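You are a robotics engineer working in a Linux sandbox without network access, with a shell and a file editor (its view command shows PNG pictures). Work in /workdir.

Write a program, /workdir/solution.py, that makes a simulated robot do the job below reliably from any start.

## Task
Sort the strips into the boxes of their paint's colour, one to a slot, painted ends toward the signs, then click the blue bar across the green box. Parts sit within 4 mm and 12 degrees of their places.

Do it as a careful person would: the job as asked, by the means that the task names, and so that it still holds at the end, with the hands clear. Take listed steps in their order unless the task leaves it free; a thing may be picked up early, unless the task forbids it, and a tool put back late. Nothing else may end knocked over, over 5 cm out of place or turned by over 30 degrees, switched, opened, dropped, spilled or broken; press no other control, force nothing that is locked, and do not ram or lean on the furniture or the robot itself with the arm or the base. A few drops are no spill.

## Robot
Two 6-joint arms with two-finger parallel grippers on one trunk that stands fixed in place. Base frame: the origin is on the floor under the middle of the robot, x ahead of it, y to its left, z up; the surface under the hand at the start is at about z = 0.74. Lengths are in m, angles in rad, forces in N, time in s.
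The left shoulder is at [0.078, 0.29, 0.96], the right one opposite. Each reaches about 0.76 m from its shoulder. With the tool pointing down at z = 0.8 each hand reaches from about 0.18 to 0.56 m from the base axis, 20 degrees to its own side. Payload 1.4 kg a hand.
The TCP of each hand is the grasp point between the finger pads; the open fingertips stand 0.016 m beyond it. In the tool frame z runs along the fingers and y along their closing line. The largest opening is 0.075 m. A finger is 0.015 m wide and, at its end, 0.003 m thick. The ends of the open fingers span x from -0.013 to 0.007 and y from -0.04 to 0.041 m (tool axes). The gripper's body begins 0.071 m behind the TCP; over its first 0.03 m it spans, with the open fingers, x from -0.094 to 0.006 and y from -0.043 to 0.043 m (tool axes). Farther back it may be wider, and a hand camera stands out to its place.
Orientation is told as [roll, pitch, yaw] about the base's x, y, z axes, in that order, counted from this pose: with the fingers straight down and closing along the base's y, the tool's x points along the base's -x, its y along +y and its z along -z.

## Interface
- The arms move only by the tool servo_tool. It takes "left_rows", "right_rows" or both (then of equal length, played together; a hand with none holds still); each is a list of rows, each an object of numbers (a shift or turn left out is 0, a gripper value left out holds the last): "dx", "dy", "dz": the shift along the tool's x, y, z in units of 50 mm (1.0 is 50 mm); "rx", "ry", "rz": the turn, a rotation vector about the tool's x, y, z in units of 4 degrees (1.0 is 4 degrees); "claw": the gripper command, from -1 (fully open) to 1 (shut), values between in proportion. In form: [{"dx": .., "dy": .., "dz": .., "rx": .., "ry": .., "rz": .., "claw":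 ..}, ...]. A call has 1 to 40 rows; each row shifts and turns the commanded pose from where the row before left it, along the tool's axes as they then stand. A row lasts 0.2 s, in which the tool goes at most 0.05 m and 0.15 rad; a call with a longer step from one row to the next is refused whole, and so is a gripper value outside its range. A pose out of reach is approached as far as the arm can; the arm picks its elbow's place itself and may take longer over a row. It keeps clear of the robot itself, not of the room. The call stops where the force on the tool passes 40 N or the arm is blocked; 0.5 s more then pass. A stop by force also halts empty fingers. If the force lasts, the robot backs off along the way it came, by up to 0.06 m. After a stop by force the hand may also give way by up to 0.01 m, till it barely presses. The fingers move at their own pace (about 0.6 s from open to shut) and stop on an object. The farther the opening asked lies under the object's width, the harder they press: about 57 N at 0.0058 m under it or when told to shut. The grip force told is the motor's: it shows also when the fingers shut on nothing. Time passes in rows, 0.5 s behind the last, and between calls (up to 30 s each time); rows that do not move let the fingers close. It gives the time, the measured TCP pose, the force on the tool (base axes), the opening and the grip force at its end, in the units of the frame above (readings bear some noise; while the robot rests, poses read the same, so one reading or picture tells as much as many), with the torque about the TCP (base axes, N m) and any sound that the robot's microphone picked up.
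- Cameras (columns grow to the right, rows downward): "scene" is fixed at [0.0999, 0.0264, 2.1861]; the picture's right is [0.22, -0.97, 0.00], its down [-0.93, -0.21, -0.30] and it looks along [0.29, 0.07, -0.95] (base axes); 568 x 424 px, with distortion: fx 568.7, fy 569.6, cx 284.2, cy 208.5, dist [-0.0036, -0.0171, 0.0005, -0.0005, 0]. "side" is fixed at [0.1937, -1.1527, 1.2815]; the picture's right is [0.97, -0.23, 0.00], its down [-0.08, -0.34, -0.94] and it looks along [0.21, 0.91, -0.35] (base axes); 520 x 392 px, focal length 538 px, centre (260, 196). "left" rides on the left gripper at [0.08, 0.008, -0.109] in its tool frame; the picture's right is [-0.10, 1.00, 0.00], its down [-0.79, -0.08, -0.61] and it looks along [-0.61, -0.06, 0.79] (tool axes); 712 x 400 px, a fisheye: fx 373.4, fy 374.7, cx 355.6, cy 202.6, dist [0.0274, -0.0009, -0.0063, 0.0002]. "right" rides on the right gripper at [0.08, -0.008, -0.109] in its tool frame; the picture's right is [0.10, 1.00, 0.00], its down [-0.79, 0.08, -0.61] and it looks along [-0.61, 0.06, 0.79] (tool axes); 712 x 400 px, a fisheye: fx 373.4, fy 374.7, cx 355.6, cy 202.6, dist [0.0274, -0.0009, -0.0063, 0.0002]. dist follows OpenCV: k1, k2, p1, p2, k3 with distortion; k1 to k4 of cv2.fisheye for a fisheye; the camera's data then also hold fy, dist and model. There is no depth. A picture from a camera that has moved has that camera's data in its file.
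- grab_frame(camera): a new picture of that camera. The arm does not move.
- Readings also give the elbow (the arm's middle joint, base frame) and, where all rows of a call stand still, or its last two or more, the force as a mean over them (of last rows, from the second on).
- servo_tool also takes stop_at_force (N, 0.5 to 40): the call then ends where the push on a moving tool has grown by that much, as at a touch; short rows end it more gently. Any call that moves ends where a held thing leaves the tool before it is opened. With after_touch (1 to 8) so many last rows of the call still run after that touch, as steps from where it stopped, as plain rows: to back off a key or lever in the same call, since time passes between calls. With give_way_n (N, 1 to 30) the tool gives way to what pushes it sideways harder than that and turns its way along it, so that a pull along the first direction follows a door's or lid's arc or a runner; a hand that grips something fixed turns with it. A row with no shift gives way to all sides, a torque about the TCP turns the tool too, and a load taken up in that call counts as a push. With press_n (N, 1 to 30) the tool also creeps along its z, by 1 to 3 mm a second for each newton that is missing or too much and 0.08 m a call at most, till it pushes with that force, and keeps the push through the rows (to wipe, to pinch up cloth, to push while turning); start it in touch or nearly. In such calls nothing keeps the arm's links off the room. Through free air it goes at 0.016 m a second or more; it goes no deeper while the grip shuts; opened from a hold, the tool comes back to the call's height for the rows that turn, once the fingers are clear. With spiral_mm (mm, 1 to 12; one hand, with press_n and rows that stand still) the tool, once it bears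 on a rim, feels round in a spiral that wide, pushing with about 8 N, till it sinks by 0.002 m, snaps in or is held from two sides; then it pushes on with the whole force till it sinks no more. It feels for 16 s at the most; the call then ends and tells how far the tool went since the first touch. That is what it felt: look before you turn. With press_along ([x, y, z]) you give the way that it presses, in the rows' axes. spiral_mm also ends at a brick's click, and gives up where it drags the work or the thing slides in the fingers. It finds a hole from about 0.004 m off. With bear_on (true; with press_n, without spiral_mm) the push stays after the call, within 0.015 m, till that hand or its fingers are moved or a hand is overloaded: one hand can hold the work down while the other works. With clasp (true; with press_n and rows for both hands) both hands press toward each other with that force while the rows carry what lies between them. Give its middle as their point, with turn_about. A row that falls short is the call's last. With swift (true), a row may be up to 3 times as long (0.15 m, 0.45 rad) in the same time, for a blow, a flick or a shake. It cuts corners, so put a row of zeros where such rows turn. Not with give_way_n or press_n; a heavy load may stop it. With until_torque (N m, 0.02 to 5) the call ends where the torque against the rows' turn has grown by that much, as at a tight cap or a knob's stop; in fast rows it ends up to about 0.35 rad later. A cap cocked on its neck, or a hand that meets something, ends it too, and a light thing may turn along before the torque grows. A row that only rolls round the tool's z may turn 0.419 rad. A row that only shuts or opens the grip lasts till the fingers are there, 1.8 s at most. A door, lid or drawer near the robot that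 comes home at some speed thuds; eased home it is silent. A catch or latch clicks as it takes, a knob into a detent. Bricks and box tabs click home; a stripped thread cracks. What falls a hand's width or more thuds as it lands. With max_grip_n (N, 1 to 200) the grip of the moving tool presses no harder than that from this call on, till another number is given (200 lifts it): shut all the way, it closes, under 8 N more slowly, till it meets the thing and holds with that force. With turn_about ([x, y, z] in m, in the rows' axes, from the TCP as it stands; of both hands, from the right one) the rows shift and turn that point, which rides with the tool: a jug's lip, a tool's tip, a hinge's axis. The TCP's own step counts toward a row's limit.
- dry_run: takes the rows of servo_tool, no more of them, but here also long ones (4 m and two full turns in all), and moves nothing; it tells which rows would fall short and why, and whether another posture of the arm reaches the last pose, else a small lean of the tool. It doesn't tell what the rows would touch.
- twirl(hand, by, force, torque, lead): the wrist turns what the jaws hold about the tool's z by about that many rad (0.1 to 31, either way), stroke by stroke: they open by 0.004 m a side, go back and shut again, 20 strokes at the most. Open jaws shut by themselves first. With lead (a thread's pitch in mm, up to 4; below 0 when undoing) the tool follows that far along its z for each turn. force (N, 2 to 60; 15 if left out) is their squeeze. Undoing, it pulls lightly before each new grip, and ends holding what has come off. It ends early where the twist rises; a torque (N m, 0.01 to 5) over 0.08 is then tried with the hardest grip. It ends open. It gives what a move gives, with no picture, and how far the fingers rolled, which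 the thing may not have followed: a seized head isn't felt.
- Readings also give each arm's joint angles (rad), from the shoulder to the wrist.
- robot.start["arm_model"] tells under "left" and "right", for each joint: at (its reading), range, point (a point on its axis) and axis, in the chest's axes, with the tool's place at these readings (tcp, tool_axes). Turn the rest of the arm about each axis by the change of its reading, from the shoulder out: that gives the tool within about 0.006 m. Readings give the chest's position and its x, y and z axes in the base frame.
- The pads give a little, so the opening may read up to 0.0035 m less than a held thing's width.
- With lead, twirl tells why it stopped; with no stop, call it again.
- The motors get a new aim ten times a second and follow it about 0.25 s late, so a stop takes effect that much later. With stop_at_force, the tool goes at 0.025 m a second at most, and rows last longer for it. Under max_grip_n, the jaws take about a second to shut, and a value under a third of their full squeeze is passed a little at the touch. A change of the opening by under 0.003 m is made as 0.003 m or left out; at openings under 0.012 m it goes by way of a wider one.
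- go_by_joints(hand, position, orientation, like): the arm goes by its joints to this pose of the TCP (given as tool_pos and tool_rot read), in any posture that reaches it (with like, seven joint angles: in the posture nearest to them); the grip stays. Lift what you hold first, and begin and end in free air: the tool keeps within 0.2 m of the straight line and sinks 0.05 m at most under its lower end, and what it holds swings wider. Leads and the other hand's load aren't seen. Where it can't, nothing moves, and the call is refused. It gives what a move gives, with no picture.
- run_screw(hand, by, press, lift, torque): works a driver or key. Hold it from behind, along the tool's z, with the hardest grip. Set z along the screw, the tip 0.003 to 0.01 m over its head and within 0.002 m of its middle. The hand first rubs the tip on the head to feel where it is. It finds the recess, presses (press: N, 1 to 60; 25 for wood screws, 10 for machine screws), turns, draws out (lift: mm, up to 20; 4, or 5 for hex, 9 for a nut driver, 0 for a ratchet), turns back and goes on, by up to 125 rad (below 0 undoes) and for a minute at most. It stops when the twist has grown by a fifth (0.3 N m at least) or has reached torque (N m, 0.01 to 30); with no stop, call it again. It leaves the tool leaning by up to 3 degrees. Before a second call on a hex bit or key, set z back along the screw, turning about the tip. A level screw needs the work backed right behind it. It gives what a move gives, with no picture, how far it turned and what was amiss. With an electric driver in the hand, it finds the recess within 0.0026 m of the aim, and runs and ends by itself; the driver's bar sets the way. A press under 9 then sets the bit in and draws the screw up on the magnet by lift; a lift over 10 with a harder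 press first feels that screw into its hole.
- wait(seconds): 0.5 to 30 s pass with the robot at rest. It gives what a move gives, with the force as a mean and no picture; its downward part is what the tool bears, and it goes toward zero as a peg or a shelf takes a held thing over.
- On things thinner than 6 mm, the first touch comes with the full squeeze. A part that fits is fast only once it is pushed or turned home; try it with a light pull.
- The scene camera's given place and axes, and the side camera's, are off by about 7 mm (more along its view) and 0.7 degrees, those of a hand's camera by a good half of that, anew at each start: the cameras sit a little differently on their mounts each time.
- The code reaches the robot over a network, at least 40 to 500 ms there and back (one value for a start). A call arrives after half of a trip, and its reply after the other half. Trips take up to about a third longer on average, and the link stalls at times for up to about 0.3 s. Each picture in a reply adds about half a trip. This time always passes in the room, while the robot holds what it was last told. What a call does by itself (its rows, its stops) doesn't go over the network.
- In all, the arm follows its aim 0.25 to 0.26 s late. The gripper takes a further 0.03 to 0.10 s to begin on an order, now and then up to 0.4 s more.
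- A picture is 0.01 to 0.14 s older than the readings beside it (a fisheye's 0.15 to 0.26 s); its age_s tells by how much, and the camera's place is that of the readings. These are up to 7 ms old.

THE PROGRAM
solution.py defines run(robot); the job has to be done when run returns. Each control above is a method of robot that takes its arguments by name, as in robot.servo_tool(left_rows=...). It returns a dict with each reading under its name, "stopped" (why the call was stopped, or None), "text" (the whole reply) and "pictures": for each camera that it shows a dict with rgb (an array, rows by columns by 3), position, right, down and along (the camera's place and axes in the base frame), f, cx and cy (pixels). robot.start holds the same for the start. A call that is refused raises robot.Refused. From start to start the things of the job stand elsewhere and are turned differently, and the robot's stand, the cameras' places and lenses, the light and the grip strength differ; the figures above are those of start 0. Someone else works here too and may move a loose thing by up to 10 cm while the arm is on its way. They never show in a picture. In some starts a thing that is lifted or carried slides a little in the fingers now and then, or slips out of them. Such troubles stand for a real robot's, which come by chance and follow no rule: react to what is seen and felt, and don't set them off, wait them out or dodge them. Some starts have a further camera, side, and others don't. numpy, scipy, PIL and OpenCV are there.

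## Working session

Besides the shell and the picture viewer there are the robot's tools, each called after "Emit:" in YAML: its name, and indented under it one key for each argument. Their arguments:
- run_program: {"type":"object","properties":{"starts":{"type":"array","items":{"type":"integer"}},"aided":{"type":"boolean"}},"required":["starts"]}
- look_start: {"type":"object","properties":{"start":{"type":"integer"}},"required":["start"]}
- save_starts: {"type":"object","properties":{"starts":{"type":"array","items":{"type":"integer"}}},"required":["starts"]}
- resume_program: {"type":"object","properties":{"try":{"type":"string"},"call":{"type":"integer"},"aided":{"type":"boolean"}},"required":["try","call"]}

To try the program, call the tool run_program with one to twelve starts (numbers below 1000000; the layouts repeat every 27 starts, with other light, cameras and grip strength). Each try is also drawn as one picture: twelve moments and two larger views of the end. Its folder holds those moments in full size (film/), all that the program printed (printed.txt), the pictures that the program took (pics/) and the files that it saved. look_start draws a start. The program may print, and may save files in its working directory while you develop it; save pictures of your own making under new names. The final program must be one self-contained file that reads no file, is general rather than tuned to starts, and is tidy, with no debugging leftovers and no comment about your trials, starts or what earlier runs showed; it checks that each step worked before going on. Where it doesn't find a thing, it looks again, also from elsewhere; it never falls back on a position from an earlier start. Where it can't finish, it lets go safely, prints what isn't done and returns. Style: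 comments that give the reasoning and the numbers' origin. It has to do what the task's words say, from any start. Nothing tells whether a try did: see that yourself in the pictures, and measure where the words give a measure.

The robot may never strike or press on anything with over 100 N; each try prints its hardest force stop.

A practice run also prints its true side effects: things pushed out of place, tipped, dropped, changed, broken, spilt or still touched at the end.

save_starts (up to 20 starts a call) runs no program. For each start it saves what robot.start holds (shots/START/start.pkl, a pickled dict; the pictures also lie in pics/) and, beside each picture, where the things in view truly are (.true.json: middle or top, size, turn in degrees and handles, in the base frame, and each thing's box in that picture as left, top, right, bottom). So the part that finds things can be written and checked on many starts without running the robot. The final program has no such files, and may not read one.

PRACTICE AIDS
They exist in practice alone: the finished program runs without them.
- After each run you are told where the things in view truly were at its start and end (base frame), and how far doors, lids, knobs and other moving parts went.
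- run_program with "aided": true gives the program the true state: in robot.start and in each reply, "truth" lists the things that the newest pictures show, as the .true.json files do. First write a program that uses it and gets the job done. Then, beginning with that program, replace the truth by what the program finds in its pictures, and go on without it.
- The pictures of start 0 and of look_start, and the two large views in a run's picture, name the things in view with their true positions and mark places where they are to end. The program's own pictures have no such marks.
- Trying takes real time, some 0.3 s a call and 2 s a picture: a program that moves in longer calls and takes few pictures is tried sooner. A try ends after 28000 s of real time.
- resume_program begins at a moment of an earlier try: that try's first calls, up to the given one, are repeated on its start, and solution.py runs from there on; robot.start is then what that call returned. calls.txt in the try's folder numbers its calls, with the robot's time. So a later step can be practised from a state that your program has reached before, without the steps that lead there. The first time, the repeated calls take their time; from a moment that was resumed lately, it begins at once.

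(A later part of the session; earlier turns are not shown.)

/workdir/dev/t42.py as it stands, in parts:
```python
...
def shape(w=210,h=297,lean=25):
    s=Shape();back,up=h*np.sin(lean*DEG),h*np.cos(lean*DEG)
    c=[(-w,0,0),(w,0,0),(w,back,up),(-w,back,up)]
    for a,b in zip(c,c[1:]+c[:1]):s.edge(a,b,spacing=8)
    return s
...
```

Emit:
run_program:
  starts: [603,604,605,606,607,608,609,610,611,612,613,624]

```text
start 603: the program ran to its end; ended at 879 s after 622 calls; force stops 0; side effects: none; picture: runs/063_start603/film.png
truly, at the start (base frame, m): yellow-tipped strip middle [0.525, 0.527, 0.766], turned -109.0 degrees; green-tipped strip middle [0.518, 0.506, 0.766], turned -109.0 degrees; green-tipped strip middle [0.511, 0.485, 0.766], turned 71.0 degrees; yellow-tipped strip middle [0.504, 0.465, 0.766], turned -109.0 degrees; green-tipped strip middle [0.497, 0.444, 0.766], turned -109.0 degrees; yellow-tipped strip middle [0.489, 0.423, 0.766], turned 71.0 degrees; yellow-tipped strip middle [0.482, 0.402, 0.766], turned -109.0 degrees; green-tipped strip middle [0.475, 0.381, 0.766], turned -109.0 degrees; green-tipped strip middle [0.485, -0.224, 0.766], turned -67.0 degrees; red-tipped strip middle [0.493, -0.244, 0.766], turned 113.0 degrees; green-tipped strip middle [0.502, -0.264, 0.766], turned -67.0 degrees; green-tipped strip middle [0.511, -0.285, 0.766], turned -67.0 degrees; red-tipped strip middle [0.519, -0.305, 0.766], turned -67.0 degrees; red-tipped strip middle [0.528, -0.325, 0.766], turned -67.0 degrees; green-tipped strip middle [0.537, -0.345, 0.766], turned 113.0 degrees; red-tipped strip middle [0.545, -0.366, 0.766], turned -67.0 degrees
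truly, at the end (base frame, m): yellow-tipped strip middle [0.51, 0.286, 0.766], turned -90.0 degrees; green-tipped strip middle [0.511, 0.166, 0.766], turned -90.0 degrees; green-tipped strip middle [0.511, 0.1, 0.766], turned -90.0 degrees; yellow-tipped strip middle [0.51, 0.264, 0.766], turned -90.0 degrees; green-tipped strip middle [0.509, 0.145, 0.766], turned -90.0 degrees; yellow-tipped strip middle [0.509, 0.22, 0.766], turned -90.0 degrees; yellow-tipped strip middle [0.51, 0.242, 0.766], turned -90.0 degrees; green-tipped strip middle [0.511, 0.123, 0.766], turned -90.0 degrees; green-tipped strip middle [0.509, 0.013, 0.766], turned -90.0 degrees; red-tipped strip middle [0.511, -0.04, 0.766], turned -90.0 degrees; green-tipped strip middle [0.51, 0.035, 0.766], turned -90.0 degrees; green-tipped strip middle [0.511, 0.057, 0.766], turned -90.0 degrees; red-tipped strip middle [0.51, -0.106, 0.766], turned -90.0 degrees; red-tipped strip middle [0.509, -0.084, 0.766], turned -90.0 degrees; green-tipped strip middle [0.511, 0.079, 0.766], turned -90.0 degrees; red-tipped strip middle [0.509, -0.062, 0.766], turned -90.0 degrees
Done: 16 strips are in their slots and the bar has clicked in.

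start 604: the program ran to its end; ended at 1018 s after 663 calls; force stops 0; side effects: none; picture: runs/063_start604/film.png
truly, at the start (base frame, m): yellow-tipped strip middle [0.528, 0.414, 0.766], turned -79.0 degrees; green-tipped strip middle [0.532, 0.392, 0.766], turned -79.0 degrees; green-tipped strip middle [0.537, 0.371, 0.766], turned 101.0 degrees; yellow-tipped strip middle [0.541, 0.349, 0.766], turned -79.0 degrees; green-tipped strip middle [0.545, 0.327, 0.766], turned -79.0 degrees; yellow-tipped strip middle [0.549, 0.306, 0.766], turned 101.0 degrees; yellow-tipped strip middle [0.553, 0.284, 0.766], turned -79.0 degrees; green-tipped strip middle [0.557, 0.263, 0.766], turned -79.0 degrees; green-tipped strip middle [0.45, -0.247, 0.766], turned -104.0 degrees; red-tipped strip middle [0.445, -0.269, 0.766], turned 76.0 degrees; green-tipped strip middle [0.439, -0.29, 0.766], turned -104.0 degrees; green-tipped strip middle [0.434, -0.311, 0.766], turned -104.0 degrees; red-tipped strip middle [0.429, -0.333, 0.766], turned -104.0 degrees; red-tipped strip middle [0.424, -0.354, 0.766], turned -104.0 degrees; green-tipped strip middle [0.419, -0.375, 0.766], turned 76.0 degrees; red-tipped strip middle [0.414, -0.397, 0.766], turned -104.0 degrees
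truly, at the end (base frame, m): yellow-tipped strip middle [0.561, 0.186, 0.766], turned -90.0 degrees; green-tipped strip middle [0.56, 0.067, 0.766], turned -90.0 degrees; green-tipped strip middle [0.561, 0.001, 0.766], turned -90.0 degrees; yellow-tipped strip middle [0.561, 0.163, 0.766], turned -90.0 degrees; green-tipped strip middle [0.561, 0.045, 0.766], turned -90.0 degrees; yellow-tipped strip middle [0.559, 0.12, 0.766], turned -90.0 degrees; yellow-tipped strip middle [0.561, 0.141, 0.766], turned -90.0 degrees; green-tipped strip middle [0.56, 0.023, 0.766], turned -90.0 degrees; green-tipped strip middle [0.561, -0.087, 0.766], turned -90.0 degrees; red-tipped strip middle [0.561, -0.14, 0.766], turned -90.0 degrees; green-tipped strip middle [0.559, -0.065, 0.766], turned -90.0 degrees; green-tipped strip middle [0.561, -0.043, 0.766], turned -90.0 degrees; red-tipped strip middle [0.559, -0.206, 0.766], turned -90.0 degrees; red-tipped strip middle [0.561, -0.184, 0.766], turned -90.0 degrees; green-tipped strip middle [0.561, -0.021, 0.766], turned -90.0 degrees; red-tipped strip middle [0.56, -0.162, 0.766], turned -90.0 degrees
Done: 16 strips are in their slots and the bar has clicked in.

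start 605: the program ran to its end; ended at 822 s after 601 calls; force stops 0; side effects: none; picture: runs/063_start605/film.png
truly, at the start (base frame, m): yellow-tipped strip middle [0.378, 0.384, 0.766], turned -75.0 degrees; green-tipped strip middle [0.384, 0.362, 0.766], turned -75.0 degrees; green-tipped strip middle [0.389, 0.341, 0.766], turned 105.0 degrees; yellow-tipped strip middle [0.395, 0.32, 0.766], turned -75.0 degrees; green-tipped strip middle [0.401, 0.299, 0.766], turned -75.0 degrees; yellow-tipped strip middle [0.407, 0.277, 0.766], turned 105.0 degrees; yellow-tipped strip middle [0.412, 0.256, 0.766], turned -75.0 degrees; green-tipped strip middle [0.418, 0.235, 0.766], turned -75.0 degrees; green-tipped strip middle [0.448, -0.254, 0.766], turned -98.0 degrees; red-tipped strip middle [0.445, -0.276, 0.766], turned 82.0 degrees; green-tipped strip middle [0.442, -0.298, 0.766], turned -98.0 degrees; green-tipped strip middle [0.439, -0.32, 0.766], turned -98.0 degrees; red-tipped strip middle [0.436, -0.341, 0.766], turned -98.0 degrees; red-tipped strip middle [0.433, -0.363, 0.766], turned -98.0 degrees; green-tipped strip middle [0.43, -0.385, 0.766], turned 82.0 degrees; red-tipped strip middle [0.427, -0.407, 0.766], turned -98.0 degrees
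truly, at the end (base frame, m): yellow-tipped strip middle [0.51, 0.186, 0.766], turned -90.0 degrees; green-tipped strip middle [0.51, 0.067, 0.766], turned -90.0 degrees; green-tipped strip middle [0.509, 0.001, 0.766], turned -90.0 degrees; yellow-tipped strip middle [0.51, 0.164, 0.766], turned -90.0 degrees; green-tipped strip middle [0.51, 0.045, 0.766], turned -90.0 degrees; yellow-tipped strip middle [0.511, 0.12, 0.766], turned -90.0 degrees; yellow-tipped strip middle [0.51, 0.142, 0.766], turned -90.0 degrees; green-tipped strip middle [0.509, 0.023, 0.766], turned -90.0 degrees; green-tipped strip middle [0.508, -0.088, 0.766], turned -90.0 degrees; red-tipped strip middle [0.51, -0.14, 0.766], turned -90.0 degrees; green-tipped strip middle [0.511, -0.065, 0.766], turned -90.0 degrees; green-tipped strip middle [0.51, -0.043, 0.766], turned -90.0 degrees; red-tipped strip middle [0.511, -0.206, 0.766], turned -90.0 degrees; red-tipped strip middle [0.511, -0.184, 0.766], turned -90.0 degrees; green-tipped strip middle [0.511, -0.021, 0.766], turned -90.0 degrees; red-tipped strip middle [0.511, -0.162, 0.766], turned -90.0 degrees
Done: 16 strips are in their slots and the bar has clicked in.

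start 606: the program ran to its end; ended at 818 s after 579 calls; force stops 0; side effects: none; picture: runs/063_start606/film.png
truly, at the start (base frame, m): yellow-tipped strip middle [0.498, 0.498, 0.766], turned -86.0 degrees; green-tipped strip middle [0.499, 0.476, 0.766], turned -86.0 degrees; green-tipped strip middle [0.501, 0.454, 0.766], turned 94.0 degrees; yellow-tipped strip middle [0.502, 0.432, 0.766], turned -86.0 degrees; green-tipped strip middle [0.503, 0.41, 0.766], turned -86.0 degrees; yellow-tipped strip middle [0.505, 0.388, 0.766], turned 94.0 degrees; yellow-tipped strip middle [0.506, 0.366, 0.766], turned -86.0 degrees; green-tipped strip middle [0.507, 0.345, 0.766], turned -86.0 degrees; green-tipped strip middle [0.412, -0.192, 0.766], turned -73.0 degrees; red-tipped strip middle [0.419, -0.213, 0.766], turned 107.0 degrees; green-tipped strip middle [0.425, -0.234, 0.766], turned -73.0 degrees; green-tipped strip middle [0.432, -0.255, 0.766], turned -73.0 degrees; red-tipped strip middle [0.438, -0.276, 0.766], turned -73.0 degrees; red-tipped strip middle [0.445, -0.297, 0.766], turned -73.0 degrees; green-tipped strip middle [0.452, -0.318, 0.766], turned 107.0 degrees; red-tipped strip middle [0.458, -0.339, 0.766], turned -73.0 degrees
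truly, at the end (base frame, m): yellow-tipped strip middle [0.56, 0.286, 0.766], turned -90.0 degrees; green-tipped strip middle [0.561, 0.167, 0.766], turned -90.0 degrees; green-tipped strip middle [0.561, 0.101, 0.766], turned -90.0 degrees; yellow-tipped strip middle [0.559, 0.264, 0.766], turned -90.0 degrees; green-tipped strip middle [0.56, 0.145, 0.766], turned -90.0 degrees; yellow-tipped strip middle [0.561, 0.22, 0.766], turned -90.0 degrees; yellow-tipped strip middle [0.56, 0.242, 0.766], turned -90.0 degrees; green-tipped strip middle [0.561, 0.123, 0.766], turned -90.0 degrees; green-tipped strip middle [0.56, 0.013, 0.766], turned -90.0 degrees; red-tipped strip middle [0.561, -0.04, 0.766], turned -90.0 degrees; green-tipped strip middle [0.559, 0.035, 0.766], turned -90.0 degrees; green-tipped strip middle [0.559, 0.057, 0.766], turned -90.0 degrees; red-tipped strip middle [0.56, -0.106, 0.766], turned -90.0 degrees; red-tipped strip middle [0.56, -0.084, 0.766], turned -90.0 degrees; green-tipped strip middle [0.56, 0.079, 0.766], turned -90.0 degrees; red-tipped strip middle [0.56, -0.062, 0.766], turned -90.0 degrees
Done: 16 strips are in their slots and the bar has clicked in.

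start 607: the program ran to its end; ended at 845 s after 628 calls; force stops 0; side effects: none; picture: runs/063_start607/film.png
truly, at the start (base frame, m): yellow-tipped strip middle [0.476, 0.472, 0.766], turned -92.0 degrees; green-tipped strip middle [0.475, 0.451, 0.766], turned -92.0 degrees; green-tipped strip middle [0.475, 0.429, 0.766], turned 88.0 degrees; yellow-tipped strip middle [0.474, 0.407, 0.766], turned -92.0 degrees; green-tipped strip middle [0.473, 0.385, 0.766], turned -92.0 degrees; yellow-tipped strip middle [0.472, 0.363, 0.766], turned 88.0 degrees; yellow-tipped strip middle [0.472, 0.341, 0.766], turned -92.0 degrees; green-tipped strip middle [0.471, 0.319, 0.766], turned -92.0 degrees; green-tipped strip middle [0.541, -0.275, 0.766], turned -70.0 degrees; red-tipped strip middle [0.548, -0.296, 0.766], turned 110.0 degrees; green-tipped strip middle [0.556, -0.316, 0.766], turned -70.0 degrees; green-tipped strip middle [0.563, -0.337, 0.766], turned -70.0 degrees; red-tipped strip middle [0.571, -0.358, 0.766], turned -70.0 degrees; red-tipped strip middle [0.578, -0.379, 0.766], turned -70.0 degrees; green-tipped strip middle [0.586, -0.399, 0.766], turned 110.0 degrees; red-tipped strip middle [0.593, -0.42, 0.766], turned -70.0 degrees
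truly, at the end (base frame, m): yellow-tipped strip middle [0.512, 0.236, 0.766], turned -90.0 degrees; green-tipped strip middle [0.511, 0.117, 0.766], turned -90.0 degrees; green-tipped strip middle [0.51, 0.051, 0.766], turned -90.0 degrees; yellow-tipped strip middle [0.511, 0.214, 0.766], turned -90.0 degrees; green-tipped strip middle [0.51, 0.095, 0.766], turned -90.0 degrees; yellow-tipped strip middle [0.511, 0.17, 0.766], turned -90.0 degrees; yellow-tipped strip middle [0.51, 0.191, 0.766], turned -90.0 degrees; green-tipped strip middle [0.51, 0.073, 0.766], turned -90.0 degrees; green-tipped strip middle [0.509, -0.037, 0.766], turned -90.0 degrees; red-tipped strip middle [0.51, -0.09, 0.766], turned -90.0 degrees; green-tipped strip middle [0.509, -0.015, 0.766], turned -90.0 degrees; green-tipped strip middle [0.51, 0.007, 0.766], turned -90.0 degrees; red-tipped strip middle [0.51, -0.156, 0.766], turned -90.0 degrees; red-tipped strip middle [0.51, -0.134, 0.766], turned -90.0 degrees; green-tipped strip middle [0.511, 0.029, 0.766], turned -90.0 degrees; red-tipped strip middle [0.51, -0.112, 0.766], turned -90.0 degrees
Done: 16 strips are in their slots and the bar has clicked in.

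start 608: the program ran to its end; ended at 1113 s after 617 calls; force stops 0; side effects: none; picture: runs/063_start608/film.png
truly, at the start (base frame, m): yellow-tipped strip middle [0.424, 0.45, 0.766], turned -57.0 degrees; green-tipped strip middle [0.436, 0.431, 0.766], turned -57.0 degrees; green-tipped strip middle [0.448, 0.413, 0.766], turned 123.0 degrees; yellow-tipped strip middle [0.46, 0.394, 0.766], turned -57.0 degrees; green-tipped strip middle [0.472, 0.376, 0.766], turned -57.0 degrees; yellow-tipped strip middle [0.484, 0.357, 0.766], turned 123.0 degrees; yellow-tipped strip middle [0.496, 0.339, 0.766], turned -57.0 degrees; green-tipped strip middle [0.507, 0.32, 0.766], turned -57.0 degrees; green-tipped strip middle [0.569, -0.243, 0.766], turned -80.0 degrees; red-tipped strip middle [0.573, -0.265, 0.766], turned 100.0 degrees; green-tipped strip middle [0.577, -0.286, 0.766], turned -80.0 degrees; green-tipped strip middle [0.581, -0.308, 0.766], turned -80.0 degrees; red-tipped strip middle [0.585, -0.33, 0.766], turned -80.0 degrees; red-tipped strip middle [0.588, -0.351, 0.766], turned -80.0 degrees; green-tipped strip middle [0.592, -0.373, 0.766], turned 100.0 degrees; red-tipped strip middle [0.596, -0.395, 0.766], turned -80.0 degrees
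truly, at the end (base frame, m): yellow-tipped strip middle [0.559, 0.236, 0.766], turned -90.0 degrees; green-tipped strip middle [0.561, 0.116, 0.766], turned -90.0 degrees; green-tipped strip middle [0.561, 0.051, 0.766], turned -90.0 degrees; yellow-tipped strip middle [0.561, 0.214, 0.766], turned -90.0 degrees; green-tipped strip middle [0.559, 0.095, 0.766], turned -90.0 degrees; yellow-tipped strip middle [0.561, 0.17, 0.766], turned -90.0 degrees; yellow-tipped strip middle [0.562, 0.192, 0.766], turned -90.0 degrees; green-tipped strip middle [0.56, 0.073, 0.766], turned -90.0 degrees; green-tipped strip middle [0.559, -0.037, 0.766], turned -90.0 degrees; red-tipped strip middle [0.559, -0.09, 0.766], turned -90.0 degrees; green-tipped strip middle [0.559, -0.015, 0.766], turned -90.0 degrees; green-tipped strip middle [0.56, 0.007, 0.766], turned -90.0 degrees; red-tipped strip middle [0.561, -0.156, 0.766], turned -90.0 degrees; red-tipped strip middle [0.56, -0.134, 0.766], turned -90.0 degrees; green-tipped strip middle [0.56, 0.029, 0.766], turned -90.0 degrees; red-tipped strip middle [0.561, -0.112, 0.766], turned -90.0 degrees
Done: 16 strips are in their slots and the bar has clicked in.

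start 609: the program ran to its end; ended at 965 s after 653 calls; force stops 0; side effects: none; picture: runs/063_start609/film.png
truly, at the start (base frame, m): yellow-tipped strip middle [0.458, 0.401, 0.766], turned -73.0 degrees; green-tipped strip middle [0.464, 0.38, 0.766], turned -73.0 degrees; green-tipped strip middle [0.471, 0.359, 0.766], turned 107.0 degrees; yellow-tipped strip middle [0.477, 0.338, 0.766], turned -73.0 degrees; green-tipped strip middle [0.484, 0.317, 0.766], turned -73.0 degrees; yellow-tipped strip middle [0.491, 0.296, 0.766], turned 107.0 degrees; yellow-tipped strip middle [0.497, 0.275, 0.766], turned -73.0 degrees; green-tipped strip middle [0.504, 0.254, 0.766], turned -73.0 degrees; green-tipped strip middle [0.596, -0.348, 0.766], turned -113.0 degrees; red-tipped strip middle [0.588, -0.369, 0.766], turned 67.0 degrees; green-tipped strip middle [0.579, -0.389, 0.766], turned -113.0 degrees; green-tipped strip middle [0.571, -0.409, 0.766], turned -113.0 degrees; red-tipped strip middle [0.562, -0.43, 0.766], turned -113.0 degrees; red-tipped strip middle [0.554, -0.45, 0.766], turned -113.0 degrees; green-tipped strip middle [0.545, -0.47, 0.766], turned 67.0 degrees; red-tipped strip middle [0.537, -0.49, 0.766], turned -113.0 degrees
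truly, at the end (base frame, m): yellow-tipped strip middle [0.51, 0.135, 0.766], turned -90.0 degrees; green-tipped strip middle [0.509, 0.017, 0.766], turned -90.0 degrees; green-tipped strip middle [0.511, -0.05, 0.766], turned -90.0 degrees; yellow-tipped strip middle [0.511, 0.114, 0.766], turned -90.0 degrees; green-tipped strip middle [0.511, -0.005, 0.766], turned -90.0 degrees; yellow-tipped strip middle [0.511, 0.07, 0.766], turned -90.0 degrees; yellow-tipped strip middle [0.509, 0.092, 0.766], turned -90.0 degrees; green-tipped strip middle [0.51, -0.027, 0.766], turned -90.0 degrees; green-tipped strip middle [0.511, -0.137, 0.766], turned -90.0 degrees; red-tipped strip middle [0.511, -0.19, 0.766], turned -90.0 degrees; green-tipped strip middle [0.51, -0.115, 0.766], turned -90.0 degrees; green-tipped strip middle [0.511, -0.093, 0.766], turned -90.0 degrees; red-tipped strip middle [0.508, -0.256, 0.766], turned -90.0 degrees; red-tipped strip middle [0.511, -0.234, 0.766], turned -90.0 degrees; green-tipped strip middle [0.511, -0.071, 0.766], turned -90.0 degrees; red-tipped strip middle [0.511, -0.212, 0.766], turned -90.0 degrees
Done: 16 strips are in their slots and the bar has clicked in.

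start 610: the program ran to its end; ended at 1144 s after 643 calls; force stops 0; side effects: none; picture: runs/063_start610/film.png
truly, at the start (base frame, m): yellow-tipped strip middle [0.424, 0.42, 0.766], turned -91.0 degrees; green-tipped strip middle [0.424, 0.398, 0.766], turned -91.0 degrees; green-tipped strip middle [0.424, 0.376, 0.766], turned 89.0 degrees; yellow-tipped strip middle [0.423, 0.354, 0.766], turned -91.0 degrees; green-tipped strip middle [0.423, 0.332, 0.766], turned -91.0 degrees; yellow-tipped strip middle [0.422, 0.31, 0.766], turned 89.0 degrees; yellow-tipped strip middle [0.422, 0.288, 0.766], turned -91.0 degrees; green-tipped strip middle [0.422, 0.266, 0.766], turned -91.0 degrees; green-tipped strip middle [0.54, -0.307, 0.766], turned -99.0 degrees; red-tipped strip middle [0.537, -0.329, 0.766], turned 81.0 degrees; green-tipped strip middle [0.533, -0.351, 0.766], turned -99.0 degrees; green-tipped strip middle [0.53, -0.373, 0.766], turned -99.0 degrees; red-tipped strip middle [0.526, -0.394, 0.766], turned -99.0 degrees; red-tipped strip middle [0.523, -0.416, 0.766], turned -99.0 degrees; green-tipped strip middle [0.519, -0.438, 0.766], turned 81.0 degrees; red-tipped strip middle [0.516, -0.459, 0.766], turned -99.0 degrees
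truly, at the end (base frame, m): yellow-tipped strip middle [0.509, 0.186, 0.766], turned -90.0 degrees; green-tipped strip middle [0.511, 0.066, 0.766], turned -90.0 degrees; green-tipped strip middle [0.511, 0.0, 0.766], turned -90.0 degrees; yellow-tipped strip middle [0.511, 0.164, 0.766], turned -90.0 degrees; green-tipped strip middle [0.51, 0.045, 0.766], turned -90.0 degrees; yellow-tipped strip middle [0.511, 0.12, 0.766], turned -90.0 degrees; yellow-tipped strip middle [0.511, 0.142, 0.766], turned -90.0 degrees; green-tipped strip middle [0.511, 0.023, 0.766], turned -90.0 degrees; green-tipped strip middle [0.51, -0.087, 0.766], turned -90.0 degrees; red-tipped strip middle [0.511, -0.14, 0.766], turned -90.0 degrees; green-tipped strip middle [0.511, -0.065, 0.766], turned -90.0 degrees; green-tipped strip middle [0.51, -0.043, 0.766], turned -90.0 degrees; red-tipped strip middle [0.511, -0.206, 0.766], turned -90.0 degrees; red-tipped strip middle [0.511, -0.184, 0.766], turned -90.0 degrees; green-tipped strip middle [0.511, -0.021, 0.766], turned -90.0 degrees; red-tipped strip middle [0.511, -0.162, 0.766], turned -90.0 degrees
Done: 16 strips are in their slots and the bar has clicked in.

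start 611: the program ran to its end; ended at 1214 s after 865 calls; force stops 0; side effects: none; picture: runs/063_start611/film.png
truly, at the start (base frame, m): yellow-tipped strip middle [0.459, 0.393, 0.766], turned -111.0 degrees; green-tipped strip middle [0.451, 0.372, 0.766], turned -111.0 degrees; green-tipped strip middle [0.443, 0.351, 0.766], turned 69.0 degrees; yellow-tipped strip middle [0.435, 0.331, 0.766], turned -111.0 degrees; green-tipped strip middle [0.428, 0.31, 0.766], turned -111.0 degrees; yellow-tipped strip middle [0.42, 0.29, 0.766], turned 69.0 degrees; yellow-tipped strip middle [0.412, 0.269, 0.766], turned -111.0 degrees; green-tipped strip middle [0.404, 0.249, 0.766], turned -111.0 degrees; green-tipped strip middle [0.532, -0.331, 0.766], turned -105.0 degrees; red-tipped strip middle [0.526, -0.353, 0.766], turned 75.0 degrees; green-tipped strip middle [0.52, -0.374, 0.766], turned -105.0 degrees; green-tipped strip middle [0.515, -0.395, 0.766], turned -105.0 degrees; red-tipped strip middle [0.509, -0.417, 0.766], turned -105.0 degrees; red-tipped strip middle [0.504, -0.438, 0.766], turned -105.0 degrees; green-tipped strip middle [0.498, -0.459, 0.766], turned 75.0 degrees; red-tipped strip middle [0.492, -0.48, 0.766], turned -105.0 degrees
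truly, at the end (base frame, m): yellow-tipped strip middle [0.511, 0.136, 0.766], turned -90.0 degrees; green-tipped strip middle [0.51, 0.017, 0.766], turned -90.0 degrees; green-tipped strip middle [0.511, -0.049, 0.766], turned -90.0 degrees; yellow-tipped strip middle [0.509, 0.114, 0.766], turned -90.0 degrees; green-tipped strip middle [0.509, -0.005, 0.766], turned -90.0 degrees; yellow-tipped strip middle [0.511, 0.07, 0.766], turned -90.0 degrees; yellow-tipped strip middle [0.51, 0.092, 0.766], turned -90.0 degrees; green-tipped strip middle [0.51, -0.027, 0.766], turned -90.0 degrees; green-tipped strip middle [0.511, -0.137, 0.766], turned -90.0 degrees; red-tipped strip middle [0.511, -0.19, 0.766], turned -90.0 degrees; green-tipped strip middle [0.509, -0.115, 0.766], turned -90.0 degrees; green-tipped strip middle [0.51, -0.093, 0.766], turned -90.0 degrees; red-tipped strip middle [0.51, -0.256, 0.766], turned -90.0 degrees; red-tipped strip middle [0.509, -0.234, 0.766], turned -90.0 degrees; green-tipped strip middle [0.511, -0.071, 0.766], turned -90.0 degrees; red-tipped strip middle [0.51, -0.212, 0.766], turned -90.0 degrees
Done: 16 strips are in their slots and the bar has clicked in.

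start 612: the program ran to its end; ended at 900 s after 685 calls; force stops 0; side effects: none; picture: runs/063_start612/film.png
truly, at the start (base frame, m): yellow-tipped strip middle [0.542, 0.415, 0.766], turned -96.0 degrees; green-tipped strip middle [0.54, 0.393, 0.766], turned -96.0 degrees; green-tipped strip middle [0.537, 0.371, 0.766], turned 84.0 degrees; yellow-tipped strip middle [0.535, 0.349, 0.766], turned -96.0 degrees; green-tipped strip middle [0.532, 0.327, 0.766], turned -96.0 degrees; yellow-tipped strip middle [0.53, 0.305, 0.766], turned 84.0 degrees; yellow-tipped strip middle [0.528, 0.283, 0.766], turned -96.0 degrees; green-tipped strip middle [0.525, 0.261, 0.766], turned -96.0 degrees; green-tipped strip middle [0.421, -0.299, 0.766], turned -71.0 degrees; red-tipped strip middle [0.428, -0.32, 0.766], turned 109.0 degrees; green-tipped strip middle [0.435, -0.34, 0.766], turned -71.0 degrees; green-tipped strip middle [0.443, -0.361, 0.766], turned -71.0 degrees; red-tipped strip middle [0.45, -0.382, 0.766], turned -71.0 degrees; red-tipped strip middle [0.457, -0.402, 0.766], turned -71.0 degrees; green-tipped strip middle [0.465, -0.423, 0.766], turned 109.0 degrees; red-tipped strip middle [0.472, -0.444, 0.766], turned -71.0 degrees
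truly, at the end (base frame, m): yellow-tipped strip middle [0.561, 0.185, 0.766], turned -90.0 degrees; green-tipped strip middle [0.559, 0.067, 0.766], turned -90.0 degrees; green-tipped strip middle [0.561, 0.001, 0.766], turned -90.0 degrees; yellow-tipped strip middle [0.559, 0.164, 0.766], turned -90.0 degrees; green-tipped strip middle [0.559, 0.045, 0.766], turned -90.0 degrees; yellow-tipped strip middle [0.559, 0.12, 0.766], turned -90.0 degrees; yellow-tipped strip middle [0.56, 0.142, 0.766], turned -90.0 degrees; green-tipped strip middle [0.559, 0.023, 0.766], turned -90.0 degrees; green-tipped strip middle [0.56, -0.087, 0.766], turned -90.0 degrees; red-tipped strip middle [0.561, -0.14, 0.766], turned -90.0 degrees; green-tipped strip middle [0.559, -0.065, 0.766], turned -90.0 degrees; green-tipped strip middle [0.56, -0.043, 0.766], turned -90.0 degrees; red-tipped strip middle [0.56, -0.206, 0.766], turned -90.0 degrees; red-tipped strip middle [0.56, -0.184, 0.766], turned -90.0 degrees; green-tipped strip middle [0.56, -0.021, 0.766], turned -90.0 degrees; red-tipped strip middle [0.561, -0.162, 0.766], turned -90.0 degrees
Done: 16 strips are in their slots and the bar has clicked in.

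start 613: the program ran to its end; ended at 858 s after 611 calls; force stops 0; side effects: none; picture: runs/063_start613/film.png
truly, at the start (base frame, m): yellow-tipped strip middle [0.549, 0.382, 0.766], turned -126.0 degrees; green-tipped strip middle [0.536, 0.364, 0.766], turned -126.0 degrees; green-tipped strip middle [0.523, 0.347, 0.766], turned 54.0 degrees; yellow-tipped strip middle [0.509, 0.329, 0.766], turned -126.0 degrees; green-tipped strip middle [0.496, 0.311, 0.766], turned -126.0 degrees; yellow-tipped strip middle [0.483, 0.293, 0.766], turned 54.0 degrees; yellow-tipped strip middle [0.47, 0.276, 0.766], turned -126.0 degrees; green-tipped strip middle [0.457, 0.258, 0.766], turned -126.0 degrees; green-tipped strip middle [0.52, -0.345, 0.766], turned -86.0 degrees; red-tipped strip middle [0.521, -0.367, 0.766], turned 94.0 degrees; green-tipped strip middle [0.523, -0.389, 0.766], turned -86.0 degrees; green-tipped strip middle [0.524, -0.411, 0.766], turned -86.0 degrees; red-tipped strip middle [0.526, -0.433, 0.766], turned -86.0 degrees; red-tipped strip middle [0.527, -0.455, 0.766], turned -86.0 degrees; green-tipped strip middle [0.529, -0.477, 0.766], turned 94.0 degrees; red-tipped strip middle [0.53, -0.499, 0.766], turned -86.0 degrees
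truly, at the end (base frame, m): yellow-tipped strip middle [0.511, 0.136, 0.766], turned -90.0 degrees; green-tipped strip middle [0.509, 0.017, 0.766], turned -90.0 degrees; green-tipped strip middle [0.511, -0.049, 0.766], turned -90.0 degrees; yellow-tipped strip middle [0.511, 0.114, 0.766], turned -90.0 degrees; green-tipped strip middle [0.511, -0.006, 0.766], turned -90.0 degrees; yellow-tipped strip middle [0.511, 0.07, 0.766], turned -90.0 degrees; yellow-tipped strip middle [0.511, 0.092, 0.766], turned -90.0 degrees; green-tipped strip middle [0.51, -0.027, 0.766], turned -90.0 degrees; green-tipped strip middle [0.508, -0.137, 0.766], turned -90.0 degrees; red-tipped strip middle [0.51, -0.19, 0.766], turned -90.0 degrees; green-tipped strip middle [0.51, -0.115, 0.766], turned -90.0 degrees; green-tipped strip middle [0.511, -0.093, 0.766], turned -90.0 degrees; red-tipped strip middle [0.511, -0.256, 0.766], turned -90.0 degrees; red-tipped strip middle [0.508, -0.234, 0.766], turned -90.0 degrees; green-tipped strip middle [0.511, -0.071, 0.766], turned -90.0 degrees; red-tipped strip middle [0.51, -0.212, 0.766], turned -90.0 degrees
Done: 16 strips are in their slots and the bar has clicked in.

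start 624: the program ran to its end; ended at 928 s after 684 calls; force stops 0; side effects: none; picture: runs/063_start624/film.png
truly, at the start (base frame, m): yellow-tipped strip middle [0.533, 0.373, 0.766], turned -103.0 degrees; green-tipped strip middle [0.528, 0.351, 0.766], turned -103.0 degrees; green-tipped strip middle [0.523, 0.33, 0.766], turned 77.0 degrees; yellow-tipped strip middle [0.518, 0.308, 0.766], turned -103.0 degrees; green-tipped strip middle [0.513, 0.287, 0.766], turned -103.0 degrees; yellow-tipped strip middle [0.508, 0.265, 0.766], turned 77.0 degrees; yellow-tipped strip middle [0.503, 0.244, 0.766], turned -103.0 degrees; green-tipped strip middle [0.498, 0.223, 0.766], turned -103.0 degrees; green-tipped strip middle [0.491, -0.346, 0.766], turned -101.0 degrees; red-tipped strip middle [0.487, -0.368, 0.766], turned 79.0 degrees; green-tipped strip middle [0.483, -0.389, 0.766], turned -101.0 degrees; green-tipped strip middle [0.479, -0.411, 0.766], turned -101.0 degrees; red-tipped strip middle [0.474, -0.432, 0.766], turned -101.0 degrees; red-tipped strip middle [0.47, -0.454, 0.766], turned -101.0 degrees; green-tipped strip middle [0.466, -0.476, 0.766], turned 79.0 degrees; red-tipped strip middle [0.462, -0.497, 0.766], turned -101.0 degrees
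truly, at the end (base frame, m): yellow-tipped strip middle [0.51, 0.136, 0.766], turned -90.0 degrees; green-tipped strip middle [0.509, 0.017, 0.766], turned -90.0 degrees; green-tipped strip middle [0.51, -0.049, 0.766], turned -90.0 degrees; yellow-tipped strip middle [0.509, 0.114, 0.766], turned -90.0 degrees; green-tipped strip middle [0.51, -0.005, 0.766], turned -90.0 degrees; yellow-tipped strip middle [0.51, 0.07, 0.766], turned -90.0 degrees; yellow-tipped strip middle [0.51, 0.092, 0.766], turned -90.0 degrees; green-tipped strip middle [0.511, -0.027, 0.766], turned -90.0 degrees; green-tipped strip middle [0.511, -0.137, 0.766], turned -90.0 degrees; red-tipped strip middle [0.511, -0.19, 0.766], turned -90.0 degrees; green-tipped strip middle [0.511, -0.115, 0.766], turned -90.0 degrees; green-tipped strip middle [0.509, -0.093, 0.766], turned -90.0 degrees; red-tipped strip middle [0.511, -0.256, 0.766], turned -90.0 degrees; red-tipped strip middle [0.511, -0.234, 0.766], turned -90.0 degrees; green-tipped strip middle [0.511, -0.071, 0.766], turned -90.0 degrees; red-tipped strip middle [0.509, -0.212, 0.766], turned -90.0 degrees
Done: 16 strips are in their slots and the bar has clicked in.
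```

```bash
cd /workdir; python - <<'EOF'
import cv2,glob,os,json,numpy as np
ims=[]
for d in sorted(glob.glob('runs/063_*')):
    f=sorted(glob.glob(d+'/film/*.png'))[-1]
    im=cv2.imread(f); hsv=cv2.cvtColor(im,cv2.COLOR_BGR2HSV)
    m=((hsv[...,0]>105)&(hsv[...,0]<122)&(hsv[...,1]>110)&(hsv[...,2]>70)).astype(np.uint8)
    n,l,st,c=cv2.connectedComponentsWithStats(m); k=1+np.argmax(st[1:,4]); x,y=c[k].astype(int)
    r=int(im.shape[1]*0.2); p=cv2.copyMakeBorder(im,r,r,r,r,cv2.BORDER_CONSTANT)[y:y+2*r,x:x+2*r]
    p=cv2.resize(p,(480,480),interpolation=cv2.INTER_CUBIC); cv2.putText(p,d[-3:],(2,20),0,0.7,(255,0,255),2); ims.append(p)
    pics=sorted(glob.glob(d+'/pics/*.png')); print(d[-3:],im.shape,len(pics),[os.path.basename(q)[:3] for q in pics if 'scene' in q])
cv2.imwrite('v/a.png',np.vstack([np.hstack(ims[i:i+4]) for i in range(0,12,4)]))
EOF
```

```text
603 (400, 640, 3) 170 ['000', '003', '012', '025', '033', '574', '575', '629']
604 (400, 640, 3) 175 ['000', '004', '013', '026', '035', '603', '604', '627', '674']
605 (400, 640, 3) 175 ['000', '004', '012', '025', '034', '600', '601']
606 (400, 640, 3) 159 ['000', '004', '014', '027', '036', '573', '574']
607 (400, 640, 3) 176 ['000', '004', '013', '026', '035', '596', '597', '636']
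608 (400, 640, 3) 164 ['000', '003', '012', '026', '035', '562', '563', '612']
609 (400, 640, 3) 172 ['000', '003', '011', '024', '033', '534', '535', '575', '602', '659']
610 (400, 640, 3) 178 ['000', '004', '013', '026', '035', '582', '583', '646']
611 (400, 640, 3) 213 ['000', '004', '012', '025', '034', '822', '823', '882']
612 (400, 640, 3) 185 ['000', '004', '013', '026', '035', '635', '636', '691']
613 (400, 640, 3) 164 ['000', '004', '012', '024', '033', '544', '545', '564', '606']
624 (400, 640, 3) 177 ['000', '004', '012', '025', '035', '636', '637', '689']
```

View /workdir/v/a.png

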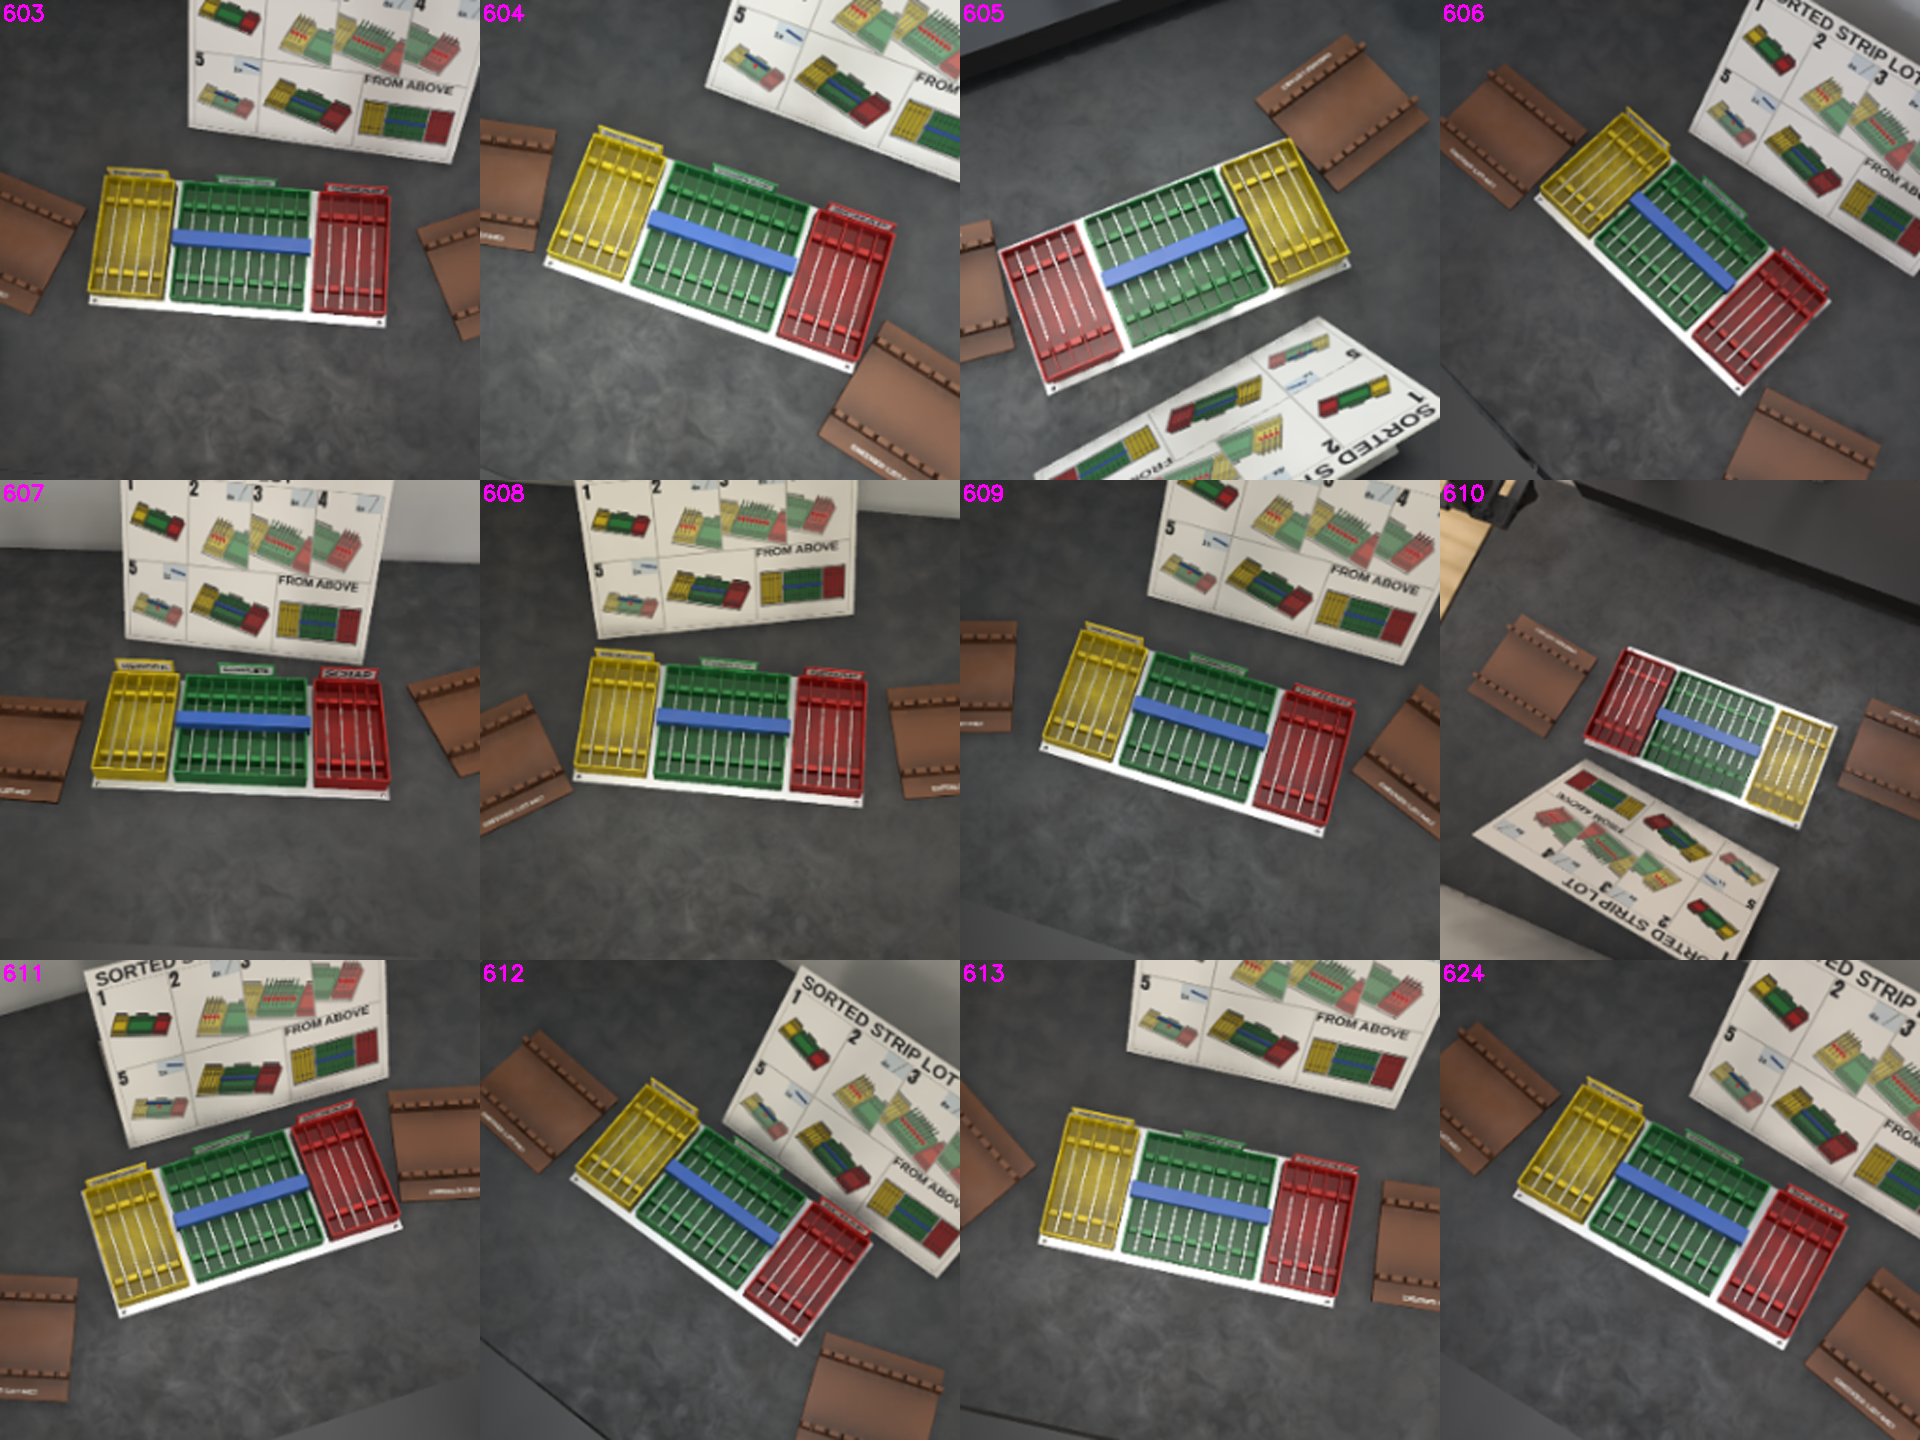

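```bash
cd /workdir; cat > dev/sheet.py <<'EOF'
import cv2,glob,os,sys,numpy as np
def sheet(parts,out,cols=10,w=240):
    ims=[]; h=w*400//712
    for run,a,b in parts:
        for f in sorted(glob.glob(f'/workdir/runs/{run}/pics/*.png')):
            n=os.path.basename(f)
            if a<=int(n.split('_')[0])<=b:
                im=cv2.imread(f)
                if 'scene' in n: im=im[60:350,20:536]
                c=cv2.resize(im,(w,h),interpolation=cv2.INTER_AREA); cv2.putText(c,run[-3:]+' '+n[:5],(2,12),0,0.4,(255,0,255),1); ims.append(c)
        while len(ims)%cols: ims.append(ims[0]*0)
    cv2.imwrite(out,np.vstack([np.hstack(ims[i:i+cols]) for i in range(0,len(ims),cols)]))
EOF
cd dev; python -c "
from sheet import *
sheet([('063_start604',604,720),('063_start609',535,720),('063_start613',545,700)],'../v/a.png',8,250)
sheet([('063_start611',40,830)],'../v/b.png',14,150)"
```

```text
(no output)
```

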